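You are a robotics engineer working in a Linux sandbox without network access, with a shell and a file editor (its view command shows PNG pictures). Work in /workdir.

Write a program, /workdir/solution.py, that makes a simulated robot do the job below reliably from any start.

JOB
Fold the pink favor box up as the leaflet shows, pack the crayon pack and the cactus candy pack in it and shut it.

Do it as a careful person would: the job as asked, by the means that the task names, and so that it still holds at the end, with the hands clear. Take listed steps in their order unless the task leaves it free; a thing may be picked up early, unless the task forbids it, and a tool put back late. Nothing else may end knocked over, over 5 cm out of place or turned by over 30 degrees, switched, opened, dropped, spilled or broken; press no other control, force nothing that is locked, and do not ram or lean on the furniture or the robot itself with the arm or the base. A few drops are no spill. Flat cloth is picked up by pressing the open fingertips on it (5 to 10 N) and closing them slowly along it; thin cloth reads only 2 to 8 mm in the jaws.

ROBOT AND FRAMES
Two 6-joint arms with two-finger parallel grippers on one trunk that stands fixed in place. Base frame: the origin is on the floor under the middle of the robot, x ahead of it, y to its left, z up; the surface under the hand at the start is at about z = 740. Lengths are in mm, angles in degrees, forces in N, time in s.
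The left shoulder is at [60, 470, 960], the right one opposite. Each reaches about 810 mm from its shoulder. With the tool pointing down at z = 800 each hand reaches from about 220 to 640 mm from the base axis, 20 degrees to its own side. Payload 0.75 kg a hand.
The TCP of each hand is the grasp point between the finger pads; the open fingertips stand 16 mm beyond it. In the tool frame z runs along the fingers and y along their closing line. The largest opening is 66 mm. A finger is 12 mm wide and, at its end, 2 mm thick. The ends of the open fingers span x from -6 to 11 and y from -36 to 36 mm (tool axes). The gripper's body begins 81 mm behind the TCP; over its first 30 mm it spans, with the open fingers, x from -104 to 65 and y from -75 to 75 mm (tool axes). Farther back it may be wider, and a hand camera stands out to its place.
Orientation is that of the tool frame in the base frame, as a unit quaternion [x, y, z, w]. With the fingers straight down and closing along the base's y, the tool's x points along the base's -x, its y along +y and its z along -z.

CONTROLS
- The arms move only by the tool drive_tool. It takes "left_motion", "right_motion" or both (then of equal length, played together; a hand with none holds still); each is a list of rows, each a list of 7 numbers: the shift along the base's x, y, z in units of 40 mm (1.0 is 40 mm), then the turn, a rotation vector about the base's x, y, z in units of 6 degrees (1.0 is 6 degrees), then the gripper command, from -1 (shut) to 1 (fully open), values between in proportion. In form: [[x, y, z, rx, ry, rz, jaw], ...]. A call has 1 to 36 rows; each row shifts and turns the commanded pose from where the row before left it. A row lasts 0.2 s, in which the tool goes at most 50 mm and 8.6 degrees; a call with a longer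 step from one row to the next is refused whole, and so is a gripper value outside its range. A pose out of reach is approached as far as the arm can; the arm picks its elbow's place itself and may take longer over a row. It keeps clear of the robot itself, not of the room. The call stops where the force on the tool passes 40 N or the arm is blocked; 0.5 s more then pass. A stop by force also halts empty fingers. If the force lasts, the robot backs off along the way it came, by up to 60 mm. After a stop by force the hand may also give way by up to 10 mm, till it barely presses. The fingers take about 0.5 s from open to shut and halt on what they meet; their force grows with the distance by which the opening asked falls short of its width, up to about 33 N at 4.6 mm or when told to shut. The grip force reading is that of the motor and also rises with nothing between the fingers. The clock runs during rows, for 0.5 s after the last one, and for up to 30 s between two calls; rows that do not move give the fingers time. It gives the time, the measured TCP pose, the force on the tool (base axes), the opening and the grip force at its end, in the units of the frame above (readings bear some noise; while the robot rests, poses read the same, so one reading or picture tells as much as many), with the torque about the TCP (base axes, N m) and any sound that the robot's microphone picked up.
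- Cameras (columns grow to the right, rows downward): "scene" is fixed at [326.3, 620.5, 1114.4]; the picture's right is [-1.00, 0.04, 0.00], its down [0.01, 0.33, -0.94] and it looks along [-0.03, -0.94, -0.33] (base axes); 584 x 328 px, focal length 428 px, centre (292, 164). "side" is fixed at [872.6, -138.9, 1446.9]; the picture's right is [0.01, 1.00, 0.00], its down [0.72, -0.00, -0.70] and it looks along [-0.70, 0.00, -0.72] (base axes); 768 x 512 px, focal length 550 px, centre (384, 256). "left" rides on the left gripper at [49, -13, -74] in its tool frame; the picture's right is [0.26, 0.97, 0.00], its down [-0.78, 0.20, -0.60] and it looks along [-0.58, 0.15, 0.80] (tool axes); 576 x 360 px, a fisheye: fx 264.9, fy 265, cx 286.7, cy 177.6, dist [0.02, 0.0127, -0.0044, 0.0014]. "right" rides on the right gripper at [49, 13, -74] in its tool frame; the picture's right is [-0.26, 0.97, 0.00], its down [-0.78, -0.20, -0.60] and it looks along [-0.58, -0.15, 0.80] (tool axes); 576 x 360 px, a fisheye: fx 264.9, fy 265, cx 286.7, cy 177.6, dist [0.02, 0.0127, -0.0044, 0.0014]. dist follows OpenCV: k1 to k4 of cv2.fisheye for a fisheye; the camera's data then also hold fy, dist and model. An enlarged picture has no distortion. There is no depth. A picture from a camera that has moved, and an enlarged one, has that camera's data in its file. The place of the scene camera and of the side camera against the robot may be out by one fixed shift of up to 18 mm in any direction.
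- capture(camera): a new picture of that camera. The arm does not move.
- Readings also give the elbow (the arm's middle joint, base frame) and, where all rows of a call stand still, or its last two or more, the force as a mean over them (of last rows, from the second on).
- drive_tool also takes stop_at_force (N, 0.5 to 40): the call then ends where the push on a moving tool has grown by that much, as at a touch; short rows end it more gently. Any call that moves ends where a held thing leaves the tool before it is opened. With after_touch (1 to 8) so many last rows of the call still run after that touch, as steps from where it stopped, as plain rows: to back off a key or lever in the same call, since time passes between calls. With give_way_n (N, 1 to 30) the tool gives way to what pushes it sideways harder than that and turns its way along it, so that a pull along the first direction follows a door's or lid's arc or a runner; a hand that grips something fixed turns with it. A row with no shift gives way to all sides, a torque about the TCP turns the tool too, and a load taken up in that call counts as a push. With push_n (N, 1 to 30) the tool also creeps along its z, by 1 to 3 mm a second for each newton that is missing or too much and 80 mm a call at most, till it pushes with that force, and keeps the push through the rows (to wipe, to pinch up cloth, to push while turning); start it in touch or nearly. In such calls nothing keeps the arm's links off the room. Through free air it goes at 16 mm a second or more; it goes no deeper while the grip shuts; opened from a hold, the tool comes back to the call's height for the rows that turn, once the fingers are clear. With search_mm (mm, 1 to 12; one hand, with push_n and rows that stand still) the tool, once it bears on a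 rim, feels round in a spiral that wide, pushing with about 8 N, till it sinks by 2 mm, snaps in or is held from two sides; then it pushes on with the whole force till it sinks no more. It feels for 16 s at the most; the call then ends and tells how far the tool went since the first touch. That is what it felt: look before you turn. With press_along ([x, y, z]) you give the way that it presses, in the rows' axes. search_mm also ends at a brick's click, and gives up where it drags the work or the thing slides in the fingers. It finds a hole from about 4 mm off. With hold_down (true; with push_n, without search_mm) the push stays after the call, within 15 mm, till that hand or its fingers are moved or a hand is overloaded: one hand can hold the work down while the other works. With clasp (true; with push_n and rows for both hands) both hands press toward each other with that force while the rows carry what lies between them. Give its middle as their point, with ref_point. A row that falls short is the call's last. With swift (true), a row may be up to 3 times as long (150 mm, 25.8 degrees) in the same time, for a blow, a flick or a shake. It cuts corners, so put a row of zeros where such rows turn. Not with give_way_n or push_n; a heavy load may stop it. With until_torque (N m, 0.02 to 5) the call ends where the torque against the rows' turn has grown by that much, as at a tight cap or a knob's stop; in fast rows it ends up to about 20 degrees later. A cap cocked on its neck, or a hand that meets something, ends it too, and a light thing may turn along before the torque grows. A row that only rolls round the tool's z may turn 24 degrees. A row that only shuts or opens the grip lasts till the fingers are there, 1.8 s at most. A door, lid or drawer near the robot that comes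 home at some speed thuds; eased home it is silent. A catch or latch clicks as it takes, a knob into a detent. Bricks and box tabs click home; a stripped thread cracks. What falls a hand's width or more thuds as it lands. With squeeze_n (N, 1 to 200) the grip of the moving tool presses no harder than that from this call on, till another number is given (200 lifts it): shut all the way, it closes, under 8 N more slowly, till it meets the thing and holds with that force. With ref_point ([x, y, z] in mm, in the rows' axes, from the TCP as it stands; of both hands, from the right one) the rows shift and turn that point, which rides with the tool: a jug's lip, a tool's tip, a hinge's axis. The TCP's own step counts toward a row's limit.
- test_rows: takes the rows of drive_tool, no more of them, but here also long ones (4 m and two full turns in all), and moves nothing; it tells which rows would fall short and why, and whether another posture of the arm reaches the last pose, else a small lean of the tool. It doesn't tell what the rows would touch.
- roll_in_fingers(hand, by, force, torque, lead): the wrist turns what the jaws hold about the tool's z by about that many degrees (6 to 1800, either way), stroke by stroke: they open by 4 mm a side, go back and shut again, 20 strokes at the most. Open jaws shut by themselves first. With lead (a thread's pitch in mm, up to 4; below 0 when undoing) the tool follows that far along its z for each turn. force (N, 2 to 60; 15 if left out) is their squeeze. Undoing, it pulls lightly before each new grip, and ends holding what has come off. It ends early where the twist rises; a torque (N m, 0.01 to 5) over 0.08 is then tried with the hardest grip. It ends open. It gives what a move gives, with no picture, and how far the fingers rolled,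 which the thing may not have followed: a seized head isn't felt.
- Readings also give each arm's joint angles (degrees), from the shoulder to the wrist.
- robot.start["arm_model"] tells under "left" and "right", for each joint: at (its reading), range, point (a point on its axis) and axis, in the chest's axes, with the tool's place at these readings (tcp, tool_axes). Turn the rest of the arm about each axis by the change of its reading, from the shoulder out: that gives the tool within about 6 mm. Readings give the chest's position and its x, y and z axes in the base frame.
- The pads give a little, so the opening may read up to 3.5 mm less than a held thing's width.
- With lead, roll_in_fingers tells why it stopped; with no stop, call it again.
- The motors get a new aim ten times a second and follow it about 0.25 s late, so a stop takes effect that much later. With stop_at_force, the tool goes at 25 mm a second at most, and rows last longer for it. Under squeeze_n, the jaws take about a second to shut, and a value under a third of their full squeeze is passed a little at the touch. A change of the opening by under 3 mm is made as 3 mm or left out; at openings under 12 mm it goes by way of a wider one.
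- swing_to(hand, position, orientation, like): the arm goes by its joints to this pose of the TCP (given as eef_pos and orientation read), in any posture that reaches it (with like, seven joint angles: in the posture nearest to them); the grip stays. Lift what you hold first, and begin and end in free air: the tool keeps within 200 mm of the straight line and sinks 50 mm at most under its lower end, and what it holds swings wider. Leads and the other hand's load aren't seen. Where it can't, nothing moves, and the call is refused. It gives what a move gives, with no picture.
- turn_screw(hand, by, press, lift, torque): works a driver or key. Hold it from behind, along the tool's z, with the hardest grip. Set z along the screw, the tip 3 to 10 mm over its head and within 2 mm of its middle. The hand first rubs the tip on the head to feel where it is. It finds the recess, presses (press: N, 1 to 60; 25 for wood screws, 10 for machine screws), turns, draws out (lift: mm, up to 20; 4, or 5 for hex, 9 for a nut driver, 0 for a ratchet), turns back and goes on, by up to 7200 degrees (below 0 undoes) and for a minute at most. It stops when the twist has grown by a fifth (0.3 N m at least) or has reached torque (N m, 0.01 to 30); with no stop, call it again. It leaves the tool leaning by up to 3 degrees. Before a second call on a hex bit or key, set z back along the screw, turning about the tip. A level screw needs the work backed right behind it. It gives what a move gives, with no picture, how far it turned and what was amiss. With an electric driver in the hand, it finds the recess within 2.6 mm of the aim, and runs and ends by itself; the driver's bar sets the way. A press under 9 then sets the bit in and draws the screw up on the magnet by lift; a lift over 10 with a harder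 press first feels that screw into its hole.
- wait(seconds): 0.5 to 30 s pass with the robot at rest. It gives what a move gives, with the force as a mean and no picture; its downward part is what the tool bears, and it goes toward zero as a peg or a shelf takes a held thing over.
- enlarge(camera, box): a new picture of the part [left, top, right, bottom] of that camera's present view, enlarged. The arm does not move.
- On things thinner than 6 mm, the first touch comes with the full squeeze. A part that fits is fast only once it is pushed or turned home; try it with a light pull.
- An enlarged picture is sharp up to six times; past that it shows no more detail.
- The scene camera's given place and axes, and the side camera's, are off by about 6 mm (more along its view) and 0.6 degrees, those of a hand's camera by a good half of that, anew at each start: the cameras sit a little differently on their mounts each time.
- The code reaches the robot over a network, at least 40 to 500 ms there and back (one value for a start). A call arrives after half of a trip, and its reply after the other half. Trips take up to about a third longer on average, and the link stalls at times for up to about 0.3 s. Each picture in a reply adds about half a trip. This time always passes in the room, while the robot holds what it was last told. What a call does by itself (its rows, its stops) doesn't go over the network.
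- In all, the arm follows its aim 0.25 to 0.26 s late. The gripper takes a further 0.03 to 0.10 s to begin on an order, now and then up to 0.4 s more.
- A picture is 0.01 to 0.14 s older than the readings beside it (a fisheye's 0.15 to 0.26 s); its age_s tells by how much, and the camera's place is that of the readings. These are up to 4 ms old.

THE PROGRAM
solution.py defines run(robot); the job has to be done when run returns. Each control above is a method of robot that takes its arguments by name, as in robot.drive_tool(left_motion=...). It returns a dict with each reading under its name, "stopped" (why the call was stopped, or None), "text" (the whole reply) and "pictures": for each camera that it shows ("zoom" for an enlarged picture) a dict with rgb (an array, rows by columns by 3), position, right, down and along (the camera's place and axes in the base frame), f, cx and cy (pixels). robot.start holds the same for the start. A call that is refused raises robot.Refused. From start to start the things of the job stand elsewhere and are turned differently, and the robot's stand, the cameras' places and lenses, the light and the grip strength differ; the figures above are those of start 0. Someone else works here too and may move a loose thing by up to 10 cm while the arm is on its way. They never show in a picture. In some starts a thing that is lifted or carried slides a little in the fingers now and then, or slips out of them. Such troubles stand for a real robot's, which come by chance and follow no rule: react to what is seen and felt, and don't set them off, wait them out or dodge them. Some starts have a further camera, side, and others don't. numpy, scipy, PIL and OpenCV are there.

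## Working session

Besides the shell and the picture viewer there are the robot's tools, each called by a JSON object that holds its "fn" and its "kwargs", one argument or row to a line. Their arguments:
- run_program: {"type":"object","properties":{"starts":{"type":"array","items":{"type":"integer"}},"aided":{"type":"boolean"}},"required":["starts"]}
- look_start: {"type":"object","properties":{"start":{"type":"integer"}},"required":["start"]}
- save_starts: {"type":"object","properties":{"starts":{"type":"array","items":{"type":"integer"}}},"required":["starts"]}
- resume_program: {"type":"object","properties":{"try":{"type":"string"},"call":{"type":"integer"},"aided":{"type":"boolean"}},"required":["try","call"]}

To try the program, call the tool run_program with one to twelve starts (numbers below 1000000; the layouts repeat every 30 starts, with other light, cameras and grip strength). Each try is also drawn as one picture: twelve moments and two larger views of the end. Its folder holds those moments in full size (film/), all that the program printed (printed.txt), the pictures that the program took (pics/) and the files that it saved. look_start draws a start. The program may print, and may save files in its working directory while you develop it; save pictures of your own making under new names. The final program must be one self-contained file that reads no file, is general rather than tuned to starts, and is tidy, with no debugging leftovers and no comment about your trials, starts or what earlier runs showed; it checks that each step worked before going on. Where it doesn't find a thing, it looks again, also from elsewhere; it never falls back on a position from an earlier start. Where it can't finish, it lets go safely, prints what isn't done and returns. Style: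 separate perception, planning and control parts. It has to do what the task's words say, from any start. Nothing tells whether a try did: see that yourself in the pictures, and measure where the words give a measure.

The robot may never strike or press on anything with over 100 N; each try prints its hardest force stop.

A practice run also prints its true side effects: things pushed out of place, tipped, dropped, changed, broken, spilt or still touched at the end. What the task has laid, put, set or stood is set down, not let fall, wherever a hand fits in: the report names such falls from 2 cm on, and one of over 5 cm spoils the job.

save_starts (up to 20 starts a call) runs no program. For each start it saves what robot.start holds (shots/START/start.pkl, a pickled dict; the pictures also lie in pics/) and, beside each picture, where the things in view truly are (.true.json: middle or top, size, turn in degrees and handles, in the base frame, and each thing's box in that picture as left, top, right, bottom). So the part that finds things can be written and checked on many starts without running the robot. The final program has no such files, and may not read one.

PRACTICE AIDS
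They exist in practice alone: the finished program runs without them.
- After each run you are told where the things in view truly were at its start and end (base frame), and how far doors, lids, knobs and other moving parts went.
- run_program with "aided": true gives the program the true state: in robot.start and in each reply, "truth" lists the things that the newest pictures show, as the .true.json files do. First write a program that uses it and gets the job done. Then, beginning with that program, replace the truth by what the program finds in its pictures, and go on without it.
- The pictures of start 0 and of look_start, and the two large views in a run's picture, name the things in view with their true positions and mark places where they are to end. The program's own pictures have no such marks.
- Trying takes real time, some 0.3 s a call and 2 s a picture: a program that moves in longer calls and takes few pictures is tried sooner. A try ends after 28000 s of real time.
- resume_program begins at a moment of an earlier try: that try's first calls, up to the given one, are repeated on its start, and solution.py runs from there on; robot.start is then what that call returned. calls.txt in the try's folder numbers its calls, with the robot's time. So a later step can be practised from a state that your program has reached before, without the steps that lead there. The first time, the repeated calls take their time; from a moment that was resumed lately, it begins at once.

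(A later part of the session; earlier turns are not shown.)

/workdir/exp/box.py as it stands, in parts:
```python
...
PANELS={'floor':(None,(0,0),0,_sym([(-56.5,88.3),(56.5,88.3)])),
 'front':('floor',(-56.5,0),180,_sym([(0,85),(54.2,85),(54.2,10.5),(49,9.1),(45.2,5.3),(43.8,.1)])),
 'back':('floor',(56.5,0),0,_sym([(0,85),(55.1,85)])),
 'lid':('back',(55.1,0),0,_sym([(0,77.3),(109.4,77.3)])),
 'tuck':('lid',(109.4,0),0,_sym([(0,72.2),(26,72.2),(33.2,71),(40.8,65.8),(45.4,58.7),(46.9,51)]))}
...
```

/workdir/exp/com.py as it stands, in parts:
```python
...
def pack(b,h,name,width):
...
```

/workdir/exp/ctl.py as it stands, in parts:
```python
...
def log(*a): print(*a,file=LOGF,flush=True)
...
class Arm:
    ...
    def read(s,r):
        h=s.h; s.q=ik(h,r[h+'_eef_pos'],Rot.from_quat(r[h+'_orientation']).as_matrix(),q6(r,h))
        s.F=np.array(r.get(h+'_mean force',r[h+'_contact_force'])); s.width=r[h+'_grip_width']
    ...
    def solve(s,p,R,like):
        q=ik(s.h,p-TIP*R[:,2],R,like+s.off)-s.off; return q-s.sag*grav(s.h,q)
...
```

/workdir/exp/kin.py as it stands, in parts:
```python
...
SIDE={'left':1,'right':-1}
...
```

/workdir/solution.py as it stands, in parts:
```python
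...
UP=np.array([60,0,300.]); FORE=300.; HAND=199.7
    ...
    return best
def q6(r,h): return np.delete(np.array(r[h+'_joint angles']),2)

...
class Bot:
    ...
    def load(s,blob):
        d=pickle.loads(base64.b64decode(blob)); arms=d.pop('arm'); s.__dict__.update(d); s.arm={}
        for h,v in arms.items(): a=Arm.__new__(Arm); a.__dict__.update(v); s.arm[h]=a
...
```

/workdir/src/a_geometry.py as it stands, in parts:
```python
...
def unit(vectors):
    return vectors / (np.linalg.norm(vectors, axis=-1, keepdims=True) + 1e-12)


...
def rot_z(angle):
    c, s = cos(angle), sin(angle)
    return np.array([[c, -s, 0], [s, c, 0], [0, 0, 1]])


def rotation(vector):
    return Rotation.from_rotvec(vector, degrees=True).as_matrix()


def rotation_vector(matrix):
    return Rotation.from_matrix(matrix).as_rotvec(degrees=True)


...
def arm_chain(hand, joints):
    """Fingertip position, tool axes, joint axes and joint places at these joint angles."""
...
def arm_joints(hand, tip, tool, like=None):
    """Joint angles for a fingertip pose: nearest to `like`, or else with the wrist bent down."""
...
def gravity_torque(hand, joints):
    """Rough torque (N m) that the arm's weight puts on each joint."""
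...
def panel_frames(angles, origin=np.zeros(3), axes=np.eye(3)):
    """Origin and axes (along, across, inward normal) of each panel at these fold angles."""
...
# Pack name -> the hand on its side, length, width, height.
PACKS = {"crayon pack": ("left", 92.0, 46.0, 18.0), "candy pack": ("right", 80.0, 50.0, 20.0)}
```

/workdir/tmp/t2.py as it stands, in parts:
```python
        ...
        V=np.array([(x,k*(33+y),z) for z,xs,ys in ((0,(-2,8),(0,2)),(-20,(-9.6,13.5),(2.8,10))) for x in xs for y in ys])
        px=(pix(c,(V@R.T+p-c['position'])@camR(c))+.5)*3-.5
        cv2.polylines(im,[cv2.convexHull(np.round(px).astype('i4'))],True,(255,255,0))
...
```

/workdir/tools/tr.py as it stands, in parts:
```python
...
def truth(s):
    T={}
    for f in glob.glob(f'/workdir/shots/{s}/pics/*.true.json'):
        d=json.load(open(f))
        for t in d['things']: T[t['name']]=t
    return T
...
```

View /workdir/tmp/m.png

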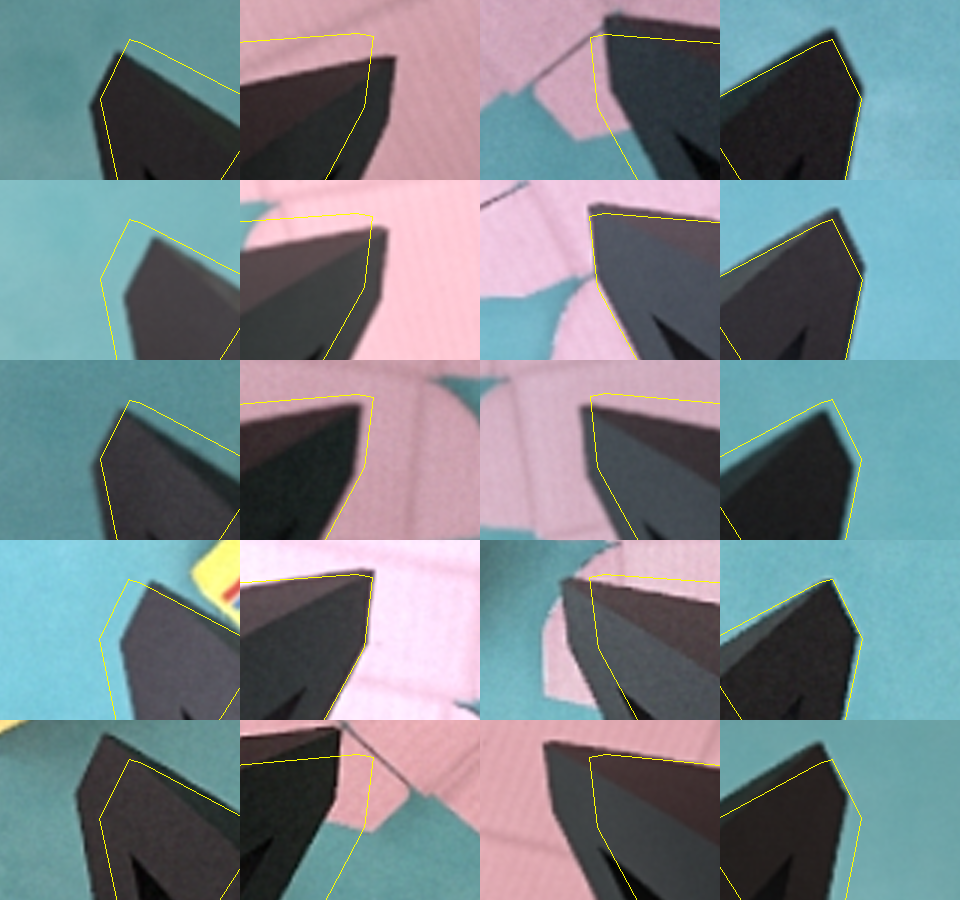

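```bash
cd /workdir; cat > src/b_perception.py <<'E'


# =============================================================================
# Perception
# =============================================================================

def grow(mask, size):
    return cv2.dilate(mask.astype(np.uint8), np.ones((size, size), np.uint8)) > 0


def shrink(mask, size):
    return cv2.erode(mask.astype(np.uint8), np.ones((size, size), np.uint8)) > 0


class Picture:
    """One picture, its colour classes and the box's outline against the table."""

    def __init__(self, camera, data, posture=None):
        self.camera, self.data, self.posture = camera, data, posture
        self.position = np.array(data["position"], float)
        u, _, v = np.linalg.svd(np.array([data["right"], data["down"], data["along"]]).T)
        self.axes = u @ v
        self.focal = np.array([data["f"], data.get("fy", data["f"])], float)
        self.centre = np.array([data["cx"], data["cy"]]) - 0.5
        self.rgb = cv2.GaussianBlur(np.asarray(data["rgb"], np.float32), (0, 0), 0.8) + 4
        red, green, blue = self.rgb.transpose(2, 0, 1)
        warm, cool = np.log(red / green), np.log(blue / green)
        self.table = shrink((warm < -0.22) & (cool > -0.2) & (green - red > 16), 2)
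        self.card = shrink(((warm > 0.1) & (cool > -0.08) & (red - green > 18) & (red > 75))
                           | ((red > 250) & (warm > 0.04) & (cool > 0)), 2)
        self.paper = shrink((np.abs(warm) < 0.1) & (np.abs(cool) < 0.15) & (green > 110), 3)
        self.packs = {"crayon pack": (warm > -0.05) & (warm < 0.4) & (cool < -0.4) & (green - blue > 45),
                      "candy pack": (warm < -0.3) & (cool < -0.22) & (green - blue > 16)}
        self.edge_rays, self.edge_normals = self._outline(red - green)
        self.spacing = max(red.shape) // 70
        grid = np.zeros(red.shape, bool)
        grid[::self.spacing, ::self.spacing] = True
        rows, columns = np.nonzero(grid & (self.table | self.card))
        self.grid_rays, self.grid_card = self.rays(np.c_[columns, rows]), self.card[rows, columns]

    def _lens(self, angle):
        return 1 + sum(k * angle ** (2 * i + 2) for i, k in enumerate(self.data["dist"]))

    def rays(self, pixels):
        """Unit rays in the camera's axes."""
        plane = (pixels - self.centre) / self.focal
        if self.data.get("model") != "fisheye":
            return unit(np.c_[plane, np.ones(len(plane))])
        angle = radius = np.linalg.norm(plane, axis=1)
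        for _ in range(5):
            angle = radius / self._lens(angle)
        return np.c_[unit(plane) * np.sin(angle)[:, None], np.cos(angle)]

    def pixels(self, rays):
        if self.data.get("model") != "fisheye":
            return self.centre + self.focal * rays[:, :2] / rays[:, 2:]
        angle = np.arccos(unit(rays)[:, 2:])
        return self.centre + self.focal * unit(rays[:, :2]) * angle * self._lens(angle)

    def _outline(self, redness):
        """Rays of the border between card and table, with normals that point to the table."""
        slope = np.dstack([cv2.Sobel(redness, -1, 1, 0), cv2.Sobel(redness, -1, 0, 1)]) / 8
        steep = np.linalg.norm(slope, axis=2)
        rows, columns = np.nonzero(grow(self.card, 9) & grow(self.table, 9) & (steep > 4))
        points, out = np.c_[columns, rows], -unit(slope[rows, columns])

        def beside(image, step):
            return map_coordinates(image.astype(np.float32), (points + step * out).T[::-1], order=1)

        before, here, after = beside(steep, -1), steep[rows, columns], beside(steep, 1)
        keep = (here >= before) & (here > after) & (beside(self.table, 3.5) > 0.5) & (beside(self.card, -4) > 0.5)
        points = (points + out * ((before - after) / (2 * (before + after - 2 * here) - 1e-9))[:, None])[keep]
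        rays = self.rays(points)
        return rays, unit(self.rays(points + out[keep]) - rays)

    def fingertip_shift(self, corners):
        """Pixels by which a dark fingertip lies off its expected corners (four at the tip, four behind)."""
        pixels = self.pixels(corners)
        hull = cv2.convexHull(pixels.astype(np.float32), returnPoints=False)[:, 0]
        shifts = np.mgrid[-28:28.1:0.5, -28:28.1:0.5].reshape(2, -1).T
        bright, score = self.rgb.max(axis=2), []
        for i, j in zip(hull, np.roll(hull, -1)):
            if min(i, j) < 4:
                edge = pixels[j] - pixels[i]
                out = unit(np.array([edge[1], -edge[0]]))
                out *= np.sign(out @ (pixels[i] - pixels.mean(axis=0)))
                for point in np.linspace(pixels[i], pixels[j], int(np.linalg.norm(edge) / 4) + 2)[1:-1]:
                    inside, outside = (map_coordinates(bright, (point + shifts + step * out).T[::-1], order=1)
                                       for step in (-1.5, 1.5))
                    score.append(np.sqrt(np.maximum(outside - inside, 0)))
        score = np.mean(score, axis=0)
        return shifts[score.argmax()] if score.max() > 5 else None


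class Blank:
    """The panels as stencils for ray tests and as points along their edges."""

    MARGIN = 100

    def __init__(self):
        self.stencils, self.points, self.outward, self.hinges = {}, {}, {}, {}
        for name, (parent, _, _, outline) in PANELS.items():
            corners = np.array(outline, float)
            self.stencils[name] = cv2.fillPoly(np.zeros((440, 440), np.uint8),
                                               [np.int32((corners + self.MARGIN) * 2)], 1) > 0
            winding = np.sign(cv2.contourArea(corners.astype(np.float32), True))
            points, outward = [], []
            for a, b in zip(corners, np.roll(corners, -1, axis=0)):
                n = int(np.linalg.norm(b - a) / 3) + 1
                points += [a + (b - a) * (i + 0.5) / n for i in range(n)]
                outward += [winding * unit(np.array([b[1] - a[1], a[0] - b[0]]))] * n
            self.points[name], self.outward[name] = np.array(points), np.array(outward)
            self.hinges[name] = self.hinges.get(parent, False) | (np.array(HINGES) == name)

    def hits(self, frames, eye, rays):
        """Which rays meet a panel."""
        hit = np.zeros(len(rays), bool)
        for name, (origin, axes) in frames.items():
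            start, along = (eye - origin) @ axes, rays @ axes
            depth = -start[2] / (along[:, 2] + 1e-9)
            cell = np.clip((start[:2] + along[:, :2] * depth[:, None] + self.MARGIN) * 2, 0, 439).astype(int)
            hit |= (depth > 0) & self.stencils[name][cell[:, 1], cell[:, 0]]
        return hit

    def silhouette(self, frames, eye):
        """Points of the outline as seen from `eye`, their outward normals and the hinges that move them."""
        points, normals, hinges = [], [], []
        for name, (origin, axes) in frames.items():
            point, out = origin + self.points[name] @ axes[:, :2].T, self.outward[name] @ axes[:, :2].T
            normal = unit(np.cross(point - eye, np.cross(axes[:, 2], out)))
            for way in (normal, -normal):
                keep = (way * out).sum(axis=1) > -0.05
                points.append((point + HALF_CARD * np.sign(way @ axes[:, 2:]) * axes[:, 2])[keep])
                normals.append(way[keep])
                hinges.append(np.tile(self.hinges[name], (keep.sum(), 1)))
        points, normals, hinges = map(np.concatenate, (points, normals, hinges))
        free = ~(self.hits(frames, eye, points + normals - eye) | self.hits(frames, eye, points + 4 * normals - eye))
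        return points[free], normals[free], hinges[free]


class Tracker:
    """A Kalman filter over the box's pose and folds and the errors of the arms and cameras."""

    POSE, FOLDS, SCENE = slice(0, 6), slice(6, 22), slice(82, 88)
    JOINTS = {"left": slice(22, 46), "right": slice(52, 76)}  # offset, sag, slack and drift of each joint
    MOUNT = {"left": slice(46, 52), "right": slice(76, 82)}
    DRIFT = np.array([0.1, 0.1, 0.1, 0.2, 0.2, 0.2])
    RESTING = np.array([0.3, 0.15, 0.15])  # spread of the floor's height and tilts on the table

    def __init__(self):
        self.blank = Blank()
        arm = [1, 1.5, 2, 3, 3, 3] + [0, 0.15, 0.4, 1, 1, 0] + [0.25] * 6 + [*self.DRIFT] + [3] * 3 + [0.4] * 3
        self.state = np.zeros(88)
        self.covariance = np.diag(np.r_[20, 20, self.RESTING, 5, [0.1] * 16, arm, arm, [7] * 3, [0.6] * 3] ** 2)
        self.seen_at = {}

    # ---- what is known

    def box(self, state=None):
        """Origin and axes of the box, with its small height and tilt."""
        x, y, z, roll, pitch, yaw = (self.state if state is None else state)[self.POSE]
        return np.array([x, y, TABLE + z]), rotation([roll, pitch, 0]) @ rot_z(yaw)

    def frames(self, state):
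        return panel_frames(dict(zip(HINGES, state[self.FOLDS])), *self.box(state))

    def fold(self, name):
        return self.state[self.FOLDS][HINGES.index(name)]

    def folds(self):
        return dict(zip(HINGES, self.state[self.FOLDS]))

    def spread(self, name):
        return np.sqrt(np.diag(self.covariance)[self.FOLDS][HINGES.index(name)])

    @staticmethod
    def _joint_terms(hand, joints, heading):
        return np.hstack([np.eye(6), np.diag(gravity_torque(hand, joints)), np.diag(heading), np.eye(6)])

    def joint_error(self, hand, joints, heading):
        """True minus read joint angles; `heading` is the way each joint last moved."""
        return self._joint_terms(hand, joints, heading) @ self.state[self.JOINTS[hand]]

    def camera(self, picture, state=None):
        """True place and axes of a picture's camera, and its twist per unit of each state."""
        state = self.state if state is None else state
        twists, degree = np.zeros((len(state), 6)), np.radians(1)
        if picture.posture is None:
            error = state[self.SCENE]
            eye, axes = picture.position + error[:3], rotation(error[3:]) @ picture.axes
            own, frame = self.SCENE, np.eye(3)
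        else:
            hand, (joints, heading) = picture.camera, picture.posture
            terms, own = self._joint_terms(hand, joints, heading), self.MOUNT[hand]
            read_tip, read_tool = arm_chain(hand, joints)[:2]
            tip, frame, joint_axes, places = arm_chain(hand, joints + terms @ state[self.JOINTS[hand]])
            eye = tip + frame @ ((picture.position - read_tip) @ read_tool + state[own][:3])
            axes = frame @ rotation(state[own][3:]) @ read_tool.T @ picture.axes
            twists[self.JOINTS[hand]] = degree * terms.T @ np.c_[joint_axes, np.cross(places, joint_axes)]
        twists[own] = np.block([[np.zeros((3, 3)), frame.T], [degree * frame.T, degree * np.cross(eye, frame.T)]])
        return eye, axes, twists

    def on_plane(self, picture, pixels, height):
        """Where the rays of these pixels meet the level `height` above the table."""
        eye, axes, _ = self.camera(picture)
        rays = picture.rays(pixels) @ axes.T
        return (eye + rays * ((TABLE + height - eye[2]) / np.minimum(rays[:, 2:], -0.02)))[:, :2]

    # ---- what is expected

    def _reset(self, index, value, spread):
        self.covariance[index], self.covariance[:, index] = 0, 0
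        self.state[index], self.covariance[index, index] = value, np.square(spread)

    def expect(self, folds, spread=12.0):
        for name, angle in folds.items():
            self._reset(self.FOLDS.start + HINGES.index(name), angle, spread)

    def expect_place(self, x, y, yaw):
        self._reset([0, 1, 5], [x, y, yaw], [12, 12, 5])

    def _age(self, pictures, slide):
        self.covariance[[0, 1, 5], [0, 1, 5]] += np.square([slide, slide, slide / 3])
        if slide:
            self._reset([2, 3, 4], 0, self.RESTING * min(slide, 4))
            self.covariance[self.FOLDS, self.FOLDS] += np.diag(np.where(self.state[self.FOLDS] > 4, 1.0, 0.01))
        for picture in pictures:
            if picture.posture is not None:
                hand, joints = picture.camera, picture.posture[0]
                kept = np.exp(-np.abs(joints - self.seen_at.get(hand, joints)).max() / 30 - 0.1)
                drift = np.arange(self.JOINTS[hand].stop - 6, self.JOINTS[hand].stop)
                self.state[drift] *= kept
                self.covariance[drift] *= kept
                self.covariance[:, drift] *= kept
                self.covariance[drift, drift] += (1 - kept ** 2) * self.DRIFT ** 2
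                self.seen_at[hand] = joints

    # ---- what is seen

    def sight_fingers(self, picture):
        """Correct a hand camera's mount by where its open fingertips appear."""
        hand = picture.camera
        tip, tool = arm_chain(hand, picture.posture[0])[:2]
        found = 0
        for s in (1, -1):
            corners = np.array([(x, s * (OPEN / 2 + y), z) for z, xs, ys in
                                ((0, (-2, 8), (0, 2)), (-16, (-8.1, 12.4), (2.2, 8.4))) for x in xs for y in ys])
            corners = (tip + corners @ tool.T - picture.position) @ picture.axes
            shift = picture.fingertip_shift(corners)
            if shift is not None:
                point, axes = corners[:4].mean(axis=0, keepdims=True), tool.T @ picture.axes
                moves = np.r_[axes, np.radians(np.cross(axes, point))]
                design = np.zeros((2, len(self.state)))
                design[:, self.MOUNT[hand]] = (picture.pixels(point - moves) - picture.pixels(point)).T
                cross = self.covariance @ design.T
                gain = cross @ np.linalg.inv(design @ cross + 0.8 ** 2 * np.eye(2))
                self.state += gain @ (shift - design @ self.state)
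                self.covariance -= gain @ cross.T
                found += 1
        return found == 2

    def find_blank(self, pictures):
        """Search the whole table for the flat blank."""
        views, best = self._views(pictures), []
        for x in range(220, 480, 60):
            for y in range(-240, 241, 60):
                for yaw in range(-60, 61, 30):
                    trial = self.state.copy()
                    trial[[0, 1, 5]] = x, y, yaw
                    best.append((self._mismatch(views, trial), x, y, yaw))
        self._reset([0, 1, 5], min(best)[1:], [40, 40, 15])

    def _views(self, pictures):
        views = []
        for picture in pictures:
            eye, axes, _ = self.camera(picture)
            distance = np.clip(np.linalg.norm(eye - self.box()[0]), 150, 900)
            views.append((eye, picture.grid_rays @ axes.T, picture.grid_card,
                          (picture.spacing * distance / picture.focal[0]) ** 2))
        return views

    def _mismatch(self, views, state):
        """Area in which card is seen where the model has none, or table where it has."""
        frames = self.frames(state)
        return sum(area * np.count_nonzero(self.blank.hits(frames, eye, rays) != card)
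                   for eye, rays, card, area in views)

    def _search(self, pictures):
        """Coarse search by area over the box's place and its uncertain folds."""
        views, spread = self._views(pictures), np.sqrt(np.diag(self.covariance))
        steps = {0: 8, 1: 8, 5: 3}
        steps.update({i: 10 for i in range(self.FOLDS.start, self.FOLDS.stop) if spread[i] > 7})

        def cost(state):
            surprise = np.log1p(((state - self.state) / (spread + 3))[:self.FOLDS.stop] ** 2).sum()
            return self._mismatch(views, state) + 150 * surprise

        state, lowest = self.state.copy(), cost(self.state)
        for _ in range(6):
            before = lowest
            for index, step in steps.items():
                start = state[index]
                folding = index >= self.FOLDS.start
                for value in np.arange(0, 171, step) if folding else start + step * np.array([-8, -4, -2, -1, 1, 2, 4, 8]):
                    trial = state.copy()
                    trial[index] = value
                    price = cost(trial)
                    if price < lowest:
                        state, lowest = trial, price
            if lowest > before - 300:
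                break
        return state

    def _match(self, picture, state):
        """Distances (mm) of the seen outline from the model's, their derivatives, and each one's length."""
        eye, axes, twists = self.camera(picture, state)
        frames = self.frames(state)
        points, normals, hinges = self.blank.silhouette(frames, eye)
        rays = picture.edge_rays @ axes.T
        ranges = np.linalg.norm(points - eye, axis=1)
        weight = 25 / np.median(ranges)
        near = cKDTree(np.c_[unit(points - eye), weight * normals]).query(
            np.c_[rays, weight * picture.edge_normals @ axes.T])[1]
        points, normals, hinges, ranges = points[near], normals[near], hinges[near], ranges[near]
        origin, degree = self.box(state)[0], np.radians(1)
        twists = -twists
        twists[:3, 3:] = np.eye(3)
        twists[3:6] = degree * np.c_[np.eye(3), np.cross(origin, np.eye(3))]
        twists[self.FOLDS] = [-degree * np.r_[frames[n][1][:, 1], np.cross(frames[n][0], frames[n][1][:, 1])]
                              for n in HINGES]
        design = np.c_[np.cross(points, normals), normals] @ twists.T
        design[:, self.FOLDS] *= hinges
        gaps = eye + rays * ranges[:, None] - points
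        errors = (gaps * normals).sum(axis=1)
        apart = np.maximum(np.abs(errors), np.linalg.norm(gaps, axis=1) - 2)
        aligned = (normals * (picture.edge_normals @ axes.T)).sum(axis=1) > 0.7
        return errors, apart, design, ranges / picture.focal[0] * aligned

    def update(self, pictures, slide=5.0):
        """Fit the model to pictures taken after the box may have slid by about `slide`.

        Returns the length of outline that fits and its share of the outline seen near the box.
        """
        pictures = [p for p in pictures if len(p.edge_rays) > 20]
        self._age(pictures, slide)
        if not pictures:
            return 0.0, 0.0
        state = self._search(pictures) if slide else self.state.copy()
        self.covariance += np.diag((state - self.state) ** 2)
        prior = np.linalg.inv(self.covariance + 1e-9 * np.eye(len(state)))
        for widest in (20, 12, 8, 5, 3, 2, 1, 0, 0):
            information, pull, fitting, seen = prior.copy(), prior @ (self.state - state), 0.0, 1e-6
            for picture in pictures:
                errors, apart, design, lengths = self._match(picture, state)
                noise = 0.5 + 0.3 * lengths
                scale = 2 * noise + np.minimum(widest, np.sqrt(((design @ self.covariance) * design).sum(axis=1)))
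                weights = lengths / 20 / noise ** 2 / (1 + (apart / scale) ** 2) ** 2 / (1 + widest)
                information += design.T @ (design * weights[:, None])
                pull += design.T @ (errors * weights)
                fitting += lengths[apart < 3 * noise].sum()
                seen += lengths[apart < 70].sum()
            state = state + np.linalg.solve(information, pull)
        self.state, self.covariance = state, np.linalg.inv(information)
        return fitting, fitting / seen


def find_pack(tracker, picture, name):
    """Middle, heading and misfit (mm) of a pack that lies on the table, or None."""
    _, length, width, height = PACKS[name]
    mask = grow(shrink(shrink(grow(picture.packs[name], 5), 5), 3), 3)
    found = []
    for contour in cv2.findContours(mask.astype(np.uint8), cv2.RETR_EXTERNAL, cv2.CHAIN_APPROX_NONE)[0]:
        foot, top = (cv2.convexHull(tracker.on_plane(picture, contour[:, 0], z).astype(np.float32))
                     for z in (0, height))
        if len(foot) < 4 or not 1000 < cv2.contourArea(foot) < 20000:
            continue
        area, common = cv2.intersectConvexConvex(foot, top)
        if area > 1000:
            middle, (a, b), angle = cv2.minAreaRect(common)
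            misfit = abs(max(a, b) - length) + abs(min(a, b) - width)
            if 150 < middle[0] < 800 and abs(middle[1]) < 650 and misfit < 45:
                found.append((np.array(middle), angle + (90 if b > a else 0), misfit))
    return min(found, key=lambda pack: pack[2], default=None)


def find_stand(tracker, picture):
    """Points on the table along the edges of the leaflet's stand."""
    count, labels, stats, _ = cv2.connectedComponentsWithStats(grow(picture.paper, 5).astype(np.uint8))
    large = np.isin(labels, [i for i in range(1, count) if stats[i, cv2.CC_STAT_AREA] > 1500])
    rows, columns = np.nonzero(large & picture.paper & grow(picture.table, 11))
    points = tracker.on_plane(picture, np.c_[columns, rows], 0)
    eye = tracker.camera(picture)[0]
    keep = (points[:, 0] > 450) & (points[:, 0] < 900) & (np.abs(points[:, 1]) < 450)
    for shift in ((0, 0), (12, 0), (-12, 0), (0, 12), (0, -12)):
        keep &= ~tracker.blank.hits(tracker.frames(tracker.state), eye,
                                    np.c_[points + shift, np.full(len(points), TABLE)] - eye)
    return points[keep]
E
cat > tools/show.py <<'E'
def overlay(tk,p,size=None):
    im=np.array(p.data['rgb'],np.uint8).copy();eye,ax,_=tk.camera(p)
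    P,_,_=tk.blank.silhouette(tk.frames(tk.state),eye);d=(P-eye)@ax
    for pts,col in ((p.pixels(p.edge_rays) if len(p.edge_rays) else [],(255,0,0)),(p.pixels(d[d[:,2]>1]),(255,255,0))):
        for u,v in pts:
            if 0<=u<im.shape[1]-1 and 0<=v<im.shape[0]-1: im[int(round(v)),int(round(u))]=col
    return cv2.resize(im,size,interpolation=cv2.INTER_AREA) if size else im
def sheet(ims,n,f='/workdir/tmp/m.png'):
    h=max(i.shape[0] for i in ims);w=max(i.shape[1] for i in ims);ims=[np.pad(i,((0,h-i.shape[0]),(0,w-i.shape[1]),(0,0))) for i in ims]
    ims+=[ims[0]*0]*(-len(ims)%n);cv2.imwrite(f,np.vstack([np.hstack(ims[i:i+n]) for i in range(0,len(ims),n)])[...,::-1])
np.set_printoptions(precision=1,suppress=True,linewidth=200)
E
cat > tmp/t3.py <<'E'
import time,pickle
for f in ('src/a_geometry','src/b_perception','tools/tr','tools/show'): exec(open(f+'.py').read())
ims=[];M=[];L={}
for s in range(20):
    r=start(s);T=truth(s);t0=time.time();tk=Tracker()
    ps=[Picture(h,r['pictures'][h],(arm_joints(h,(lambda R:np.array(r[h+'_eef_pos'])+16*R[:,2])(R:=Rotation.from_quat(r[h+'_orientation']).as_matrix()),R),np.zeros(6))) for h in SIDE]+[Picture('scene',r['pictures']['scene'])]
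    ok=[tk.sight_fingers(p) for p in ps[:2]]; M.append(np.r_[tk.state[46:49],tk.state[76:79]])
    tk.find_blank(ps); q=tk.update(ps,1)
    b=T['pink favor box'];o=''
    for n,tn in (('crayon pack','crayon pack'),('candy pack','cactus candy pack')):
        o+=' |'
        for p in ps:
            f=find_pack(tk,p,n); o+=' -' if f is None else ' %.0f/%.0f/%.0f'%(np.linalg.norm(f[0]-T[tn]['centre'][:2]),(f[1]-T[tn]['yaw']+90)%180-90,f[2])
    S=np.vstack([find_stand(tk,p) for p in ps[:2]]);c=S[np.abs(S[:,1]+15)<90];L[s]=S
    print(s,all(ok),'%.0f %.2f'%q,tk.state[[0,1,5]]-[*b['centre'][:2],b['yaw']+90],o,'stand',len(c),np.sort(c[:,0])[[0,10]].round() if len(c)>10 else '', '%.1fs'%(time.time()-t0))
    if s in (7,12): ims+=[overlay(tk,p) for p in ps]
print(np.mean(M,0),np.std(M,0)); sheet(ims,3); pickle.dump(L,open('tmp/stand.pkl','wb'))
E
OMP_NUM_THREADS=1 python3 tmp/t3.py
```

```text
0 True 2253 0.95 [3.  4.  0.8]  | 5/1/3 6/1/2 7/1/5 | 12/1/10 9/-1/7 10/0/15 stand 336 [580. 582.] 0.9s
1 True 2552 0.97 [ 9.2  2.9 -0.7]  | 24/-0/45 - 17/13/20 | 8/-0/4 8/-1/3 7/0/14 stand 433 [690. 692.] 1.0s
2 True 2582 0.96 [-3.4  1.2 -0.5]  | 2/-1/1 - 3/-1/7 | - 5/0/5 10/0/31 stand 371 [661. 663.] 1.0s
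3 True 2229 0.98 [ 2.1 -0.3  0.6]  | 4/0/5 2/1/10 1/1/3 | 4/1/6 4/0/6 - stand 234 [569. 572.] 1.0s
4 True 2588 0.95 [-4.8 -0.8  0.9]  | 19/2/28 - - | 11/6/28 - 5/0/11 stand 263 [671. 674.] 1.0s
5 True 2804 0.97 [-3.  -3.3 -0.5]  | 7/-1/3 - 5/-1/7 | - 5/-0/9 - stand 439 [614. 616.] 1.1s
6 True 2100 0.96 [-4.3 -1.7 -0.3]  | 7/-0/1 - 6/0/4 | 7/1/3 6/0/7 5/0/12 stand 324 [585. 589.] 1.0s
7 True 2478 0.96 [-6.1 -0.7 -0.1]  | 9/0/1 - 6/-0/6 | 6/1/10 5/1/5 8/1/25 stand 253 [584. 584.] 0.9s
8 True 2696 0.97 [-3.1 -3.6  0.5]  | 9/-1/8 8/-1/3 16/3/25 | - 3/1/10 6/-0/10 stand 367 [675. 675.] 1.1s
9 True 2720 0.98 [6.7 8.8 0.2]  | 14/0/17 - 10/1/7 | - 17/0/7 18/-1/34 stand 303 [691. 691.] 0.9s
10 True 2238 0.95 [ 0.6 -7.2 -0. ]  | - - 8/1/9 | - 5/0/3 - stand 238 [627. 628.] 0.9s
11 True 2370 0.95 [-4.9 -1.6  0.2]  | 9/-0/10 - 6/-0/10 | 8/-1/22 6/-0/7 - stand 93 [627. 628.] 1.0s
12 True 2355 0.97 [-5.7 -4.5  0.8]  | 11/-0/4 9/2/11 12/3/4 | 6/1/11 6/1/3 8/1/6 stand 299 [584. 585.] 0.9s
13 True 2597 0.96 [-0.3  5.4 -0.1]  | - - 4/2/21 | - 9/-1/5 6/-0/4 stand 223 [672. 675.] 0.8s
14 True 3111 0.97 [-6.   4.6  0.6]  | 12/-0/5 14/-0/6 11/0/7 | 8/1/9 9/-0/5 - stand 368 [622. 624.] 1.0s
15 True 2964 0.96 [1.6 1.5 0.1]  | 2/1/1 20/-12/30 2/1/6 | 7/2/13 6/1/9 19/18/39 stand 262 [673. 675.] 1.0s
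16 True 2733 0.97 [-3.2 -2.7 -1. ]  | 6/-1/2 - 14/-5/23 | 7/-1/10 6/-1/5 8/-1/9 stand 319 [646. 647.] 1.0s
17 True 2247 0.98 [ 0.4  5.6 -0.1]  | 5/-1/1 5/-0/13 6/-1/7 | - 9/-0/2 10/1/14 stand 190 [619. 620.] 0.9s
18 True 2341 0.96 [ 5.1  0.6 -0.5]  | 5/-1/6 - 5/-0/6 | - 5/-0/6 7/1/23 stand 65 [647. 649.] 0.9s
19 True 2590 0.95 [-7.  -5.6 -1.1]  | 10/-1/2 - 16/7/14 | - 13/-1/6 16/0/8 stand 269 [659. 659.] 1.1s
[ 1.9 -0.1  0.3  1.   0.4 -1.8] [2.8 2.6 2.5 2.2 1.8 2.3]
```

```bash
cd /workdir
cat > src/c_control.py <<'E'


# =============================================================================
# Control
# =============================================================================

class Setback(Exception):
    """A step did not go as planned."""


class Key:
    """A waypoint for the middle of the fingertips. What is left out stays as it is.

    `force` is a push to be kept up, `rows` a fixed duration; with `swing` the
    wrist turns by its joints and not by the shortest way.
    """

    def __init__(self, position=None, axes=None, opening=None, speed=150, force=None, rows=None, swing=False):
        self.position, self.axes, self.opening, self.force = position, axes, opening, force
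        self.speed, self.rows, self.swing = speed, rows, swing


RELAX = Key(force=np.zeros(3))


def pause(seconds):
    return Key(rows=seconds / 0.2)


class Arm:
    """Turns true fingertip poses into rows, making up for the joints' errors, friction and softness."""

    STIFFNESS = np.array([120, 330, 300, 30, 55, 20.0])  # N m per radian
    WORTH_TRIMMING = np.array([0.07, 0.07, 0.1, 0.4, 0.25, 0.6])

    def __init__(self, hand, reply, tracker):
        self.hand, self.tracker = hand, tracker
        self.opening = OPEN
        self.heading = np.zeros(6)
        # How far the command leads the reading: friction and sag of each joint, and an offset of the pose.
        self.lag = np.r_[0.15, 0.9, 0.5, 0.15, 0.2, 0.15, 0, -0.07, 0, 0, 0, 0, np.zeros(6)]
        self.lag_covariance = np.diag(np.r_[0.1, 0.25, 0.2, 0.1, 0.1, 0.1, 0, 0.04, 0.06, 0.3, 0.3, 0, [0] * 6] ** 2)
        self.read(reply)
        self.restart()

    def read(self, reply):
        tool = Rotation.from_quat(reply[self.hand + "_orientation"]).as_matrix()
        self.joints = arm_joints(self.hand, reply[self.hand + "_eef_pos"] + TIP * tool[:, 2], tool,
                                 np.delete(reply[self.hand + "_joint angles"], 2))
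        self.width = reply[self.hand + "_grip_width"]

    def restart(self):
        """Take the measured pose as the commanded one, as the robot does after a stop."""
        self.command = self._tcp(self.joints)
        self.target = self.joints + self._error(self.joints)
        self.force, self.residue = np.zeros(3), np.zeros(6)
        self.lag[12:], self.lag_covariance[12:], self.lag_covariance[:, 12:] = 0, 0, 0
        self.lag_covariance[12:, 12:] = np.diag([12, 12, 25, 0.4, 0.4, 0.4])

    def _tcp(self, joints):
        tip, tool = arm_chain(self.hand, joints)[:2]
        return tip - TIP * tool[:, 2], tool

    def _error(self, joints):
        return self.tracker.joint_error(self.hand, joints, self.heading)

    def aim(self):
        return arm_chain(self.hand, self.target)[:2]

    def pose(self):
        return arm_chain(self.hand, self.joints + self._error(self.joints))[:2]

    def _swing(self, start, tool, end, end_tool):
        """Tool axes along a straight way on which the wrist's joints turn evenly."""
        first, last = arm_joints(self.hand, start, tool), arm_joints(self.hand, end, end_tool)
        count = int(np.abs(last - first).max() / 15) + 1
        for share in np.arange(1, count + 1) / count:
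            joints = first + (last - first) * share
            for _ in range(4):
                tip, _, axes, places = arm_chain(self.hand, joints)
                slope = np.cross(axes[:3], tip - places[:3])
                miss = start + (end - start) * share - tip
                joints[:3] += np.degrees(np.linalg.solve(slope @ slope.T + 400 * np.eye(3), slope @ miss))
            yield share, arm_chain(self.hand, joints)[1]

    def path(self, keys):
        """One pose for each row of a smooth way through the keys."""
        position, tool = self.aim()
        times, values, tools = [0.0], [np.r_[position, self.opening, self.force]], [tool]
        for key in keys:
            start, end = values[-1], values[-1].copy()
            for part, value in ((slice(0, 3), key.position), (3, key.opening), (slice(4, 7), key.force)):
                if value is not None:
                    end[part] = value
            end_tool = tools[-1] if key.axes is None else key.axes
            for share, tool in list(self._swing(start[:3], tools[-1], end[:3], end_tool)) if key.swing else [(1, end_tool)]:
                step = start + (end - start) * share - values[-1]
                times.append(times[-1] + (key.rows or max(
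                    0.02, np.linalg.norm(step[:3]) / (0.2 * key.speed), abs(step[3]) / 20,
                    np.linalg.norm(step[4:]) / 14, np.linalg.norm(rotation_vector(tool @ tools[-1].T)) / 7)))
                values.append(values[-1] + step)
                tools.append(tool)
        pace = np.ones(int(np.ceil(times[-1] + 2.6)))
        pace[0], pace[-3:] = 0.5, (0.55, 0.27, 0.08)
        poses = []
        for time in np.cumsum(pace) / pace.sum() * times[-1]:
            i = min(np.searchsorted(times, time), len(times) - 1) - 1
            share = (time - times[i]) / (times[i + 1] - times[i])
            poses.append((values[i] + (values[i + 1] - values[i]) * share,
                          rotation(rotation_vector(tools[i + 1] @ tools[i].T) * share) @ tools[i]))
        return poses

    def row(self, values, tool):
        """The row that leads to the next pose of a path."""
        joints = arm_joints(self.hand, values[:3], tool, self.target)
        step = joints - self.target
        self.heading = np.clip(self.heading + step / 0.15, -1, 1)
        self.residue *= np.exp(-np.abs(step).max() / 12)
        self.target, self.opening, self.force = joints, values[3], values[4:]
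        tip, _, axes, places = arm_chain(self.hand, joints)
        flex = np.degrees(np.cross(axes, tip - places) @ self.force / 1000 / self.STIFFNESS)
        lead = self.lag[:6] * self.heading + self.lag[6:12] * gravity_torque(self.hand, joints) + self.residue
        position, tool = self._tcp(joints - self._error(joints) + lead + flex)
        shift = np.round((position + self.lag[12:15] - self.command[0]) / 40, 2)
        turn = np.round(rotation_vector(rotation(self.lag[15:]) @ tool @ self.command[1].T) / 6, 2)
        self.command = self.command[0] + 40 * shift, rotation(6 * turn) @ self.command[1]
        return np.r_[shift, turn, np.clip(2 * self.opening / OPEN - 1, -1, 1)]

    def learn(self):
        """Update the lag from where the arm has come to rest in free air."""
        position, tool = self._tcp(self.joints)
        axes, places = arm_chain(self.hand, self.joints)[2:]
        slope = np.r_[np.radians(np.cross(axes, position - places)).T, axes.T]
        lead = np.r_[self.command[0] - position, rotation_vector(self.command[1] @ tool.T)]
        design = np.c_[slope * self.heading, slope * gravity_torque(self.hand, self.joints), np.eye(6)]
        noise = slope @ np.diag(np.square([0.15, 0.4, 0.3, 0.6, 0.6, 0.6])) @ slope.T + 0.05 * np.eye(6)
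        cross = self.lag_covariance @ design.T
        gain = cross @ np.linalg.inv(design @ cross + noise)
        self.lag += gain @ (lead - design @ self.lag)
        self.lag_covariance -= gain @ cross.T
        self.residue = np.linalg.solve(slope.T @ slope + 0.01 * np.eye(6), slope.T @ (lead - design @ self.lag))

    def trim(self):
        """Turn round the joints that have gone too far."""
        miss = self.target - self.joints - self._error(self.joints)
        back = (np.abs(miss) > self.WORTH_TRIMMING) & (np.sign(miss) != self.heading)
        self.heading[back], self.residue[back] = np.sign(miss[back]), 0


class Driver:
    """Moves both arms and takes pictures."""

    def __init__(self, robot, tracker):
        self.robot = robot
        self.arms = {hand: Arm(hand, robot.start, tracker) for hand in SIDE}
        self.scene = Picture("scene", robot.start["pictures"]["scene"])
        self.heard = ""

    def _rows(self, keys):
        paths = {hand: self.arms[hand].path(way) for hand, way in keys.items()}
        rows = {hand: [] for hand in paths}
        for i in range(max(map(len, paths.values()))):
            step = {hand: self.arms[hand].row(*path[min(i, len(path) - 1)]) for hand, path in paths.items()}
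            parts = 1 + int(max(max(np.linalg.norm(r[:3]) / 1.2, np.linalg.norm(r[3:6]) / 1.39) for r in step.values()))
            for hand, row in step.items():
                for part in np.diff(np.round(np.linspace(np.zeros(6), row[:6], parts + 1), 2), axis=0):
                    rows[hand].append(np.round(np.r_[part, row[6]], 2).tolist())
        return rows

    def _play(self, keys, options):
        """Send the rows for these keys; returns why they were cut short, if they were."""
        rows = self._rows(keys)
        for i in range(0, max(map(len, rows.values())), 36):
            reply = self.robot.drive_tool(**{hand + "_motion": rows[hand][i:i + 36] for hand in rows}, **options)
            self.heard += str(reply.get("heard") or "")
            for arm in self.arms.values():
                arm.read(reply)
            short = [hand for hand in SIDE if any(hand in name and "out of reach" in name for name in reply)]
            if reply["stopped"] or short:
                for hand in SIDE if reply["stopped"] else short:
                    self.arms[hand].restart()
                return reply["stopped"] or "a pose was out of reach"
        return None

    def move(self, keys, free=False, exact=False, **options):
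        """Move hands through their keys. With `free` they end in free air; `exact` then trims the miss."""
        stopped = self._play(keys, options)
        if stopped:
            raise Setback(stopped)
        if free or exact:
            for hand in keys:
                self.arms[hand].learn()
        off = [hand for hand in keys if exact and np.linalg.norm(self.miss(hand)) > 2]
        if off:
            for hand in off:
                self.arms[hand].trim()
            self.move({hand: [Key()] for hand in off})

    def miss(self, hand):
        return self.arms[hand].pose()[0] - self.arms[hand].aim()[0]

    def press(self, hands, force, height=1.5):
        """Lower the fingertips onto a level surface and keep pressing on it."""
        keys = {}
        for hand in hands:
            position, tool = self.arms[hand].aim()
            position[2] = TABLE + height + abs(tool[2, 1]) * self.arms[hand].opening / 2 + 5 * abs(tool[2, 0])
            keys[hand] = [Key(position, speed=50), Key(force=-force * UP)]
        self.move(keys)
        keys = {hand: [Key(self.arms[hand].aim()[0] + self.miss(hand)[2] * UP, speed=50)]
                for hand in hands if abs(self.miss(hand)[2]) > 3}
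        if keys:
            self.move(keys)

    def picture(self, hand, data=None):
        arm = self.arms[hand]
        return Picture(hand, data or self.robot.capture(camera=hand)["pictures"][hand],
                       (arm.joints.copy(), arm.heading.copy()))

    def scene_picture(self, point, radius):
        """The scene camera's view of what lies within `radius` of a point."""
        ray = (point - self.scene.position) @ self.scene.axes
        middle, half = self.scene.pixels(ray[None])[0], radius * self.scene.focal * (1, 0.7) / ray[2]
        size = np.array(self.scene.table.shape[::-1])
        box = np.r_[np.clip(middle - half, 0, size - 40), np.clip(middle + half, 40, size)]
        return Picture("scene", self.robot.enlarge(camera="scene", box=box.astype(int).tolist())["pictures"]["zoom"])
E
cat > tmp/t4.py <<'E'
for f in ('src/a_geometry','src/b_perception','tools/tr','tools/show'): exec(open(f+'.py').read())
import pickle;L=pickle.load(open('tmp/stand.pkl','rb'));ims=[]
for s in range(20):
    r=start(s);tk=Tracker()
    ps=[Picture(h,r['pictures'][h],(np.delete(r[h+'_joint angles'],2),np.zeros(6))) for h in SIDE]+[Picture('scene',r['pictures']['scene'])]
    tk.find_blank(ps); tk.update(ps,1)
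    X,Y=np.mgrid[1000:100:-5,750:-750:-5];P=np.c_[X.ravel(),Y.ravel(),np.full(X.size,740)];im=np.zeros((X.size,3),'u1')
    for p in ps:
        e,a,_=tk.camera(p);d=(P-e)@a;px=np.round(p.pixels(d)).astype(int);ok=(d[:,2]>0)&(px>=0).all(1)&(px<p.table.shape[::-1]).all(1);i=np.nonzero(ok)[0];px=px[ok]
        im[i[p.table[px[:,1],px[:,0]]]]=(40,130,140)
    im[tk.blank.hits(tk.frames(tk.state),np.array([300,0,9000.]),P-[300,0,9000])]=(230,160,180)
    im=im.reshape(*X.shape,3)
    for x,y in L[s]: im[int((1000-x)/5),int((750-y)/5)]=255
    im[:,[int((750-y)/5) for y in (430,-430)]]=(255,255,0);cv2.putText(im,str(s),(3,14),0,.5,(255,255,255));ims.append(im)
sheet(ims,5)
E
OMP_NUM_THREADS=1 python3 tmp/t4.py
```

```text
(no output)
```

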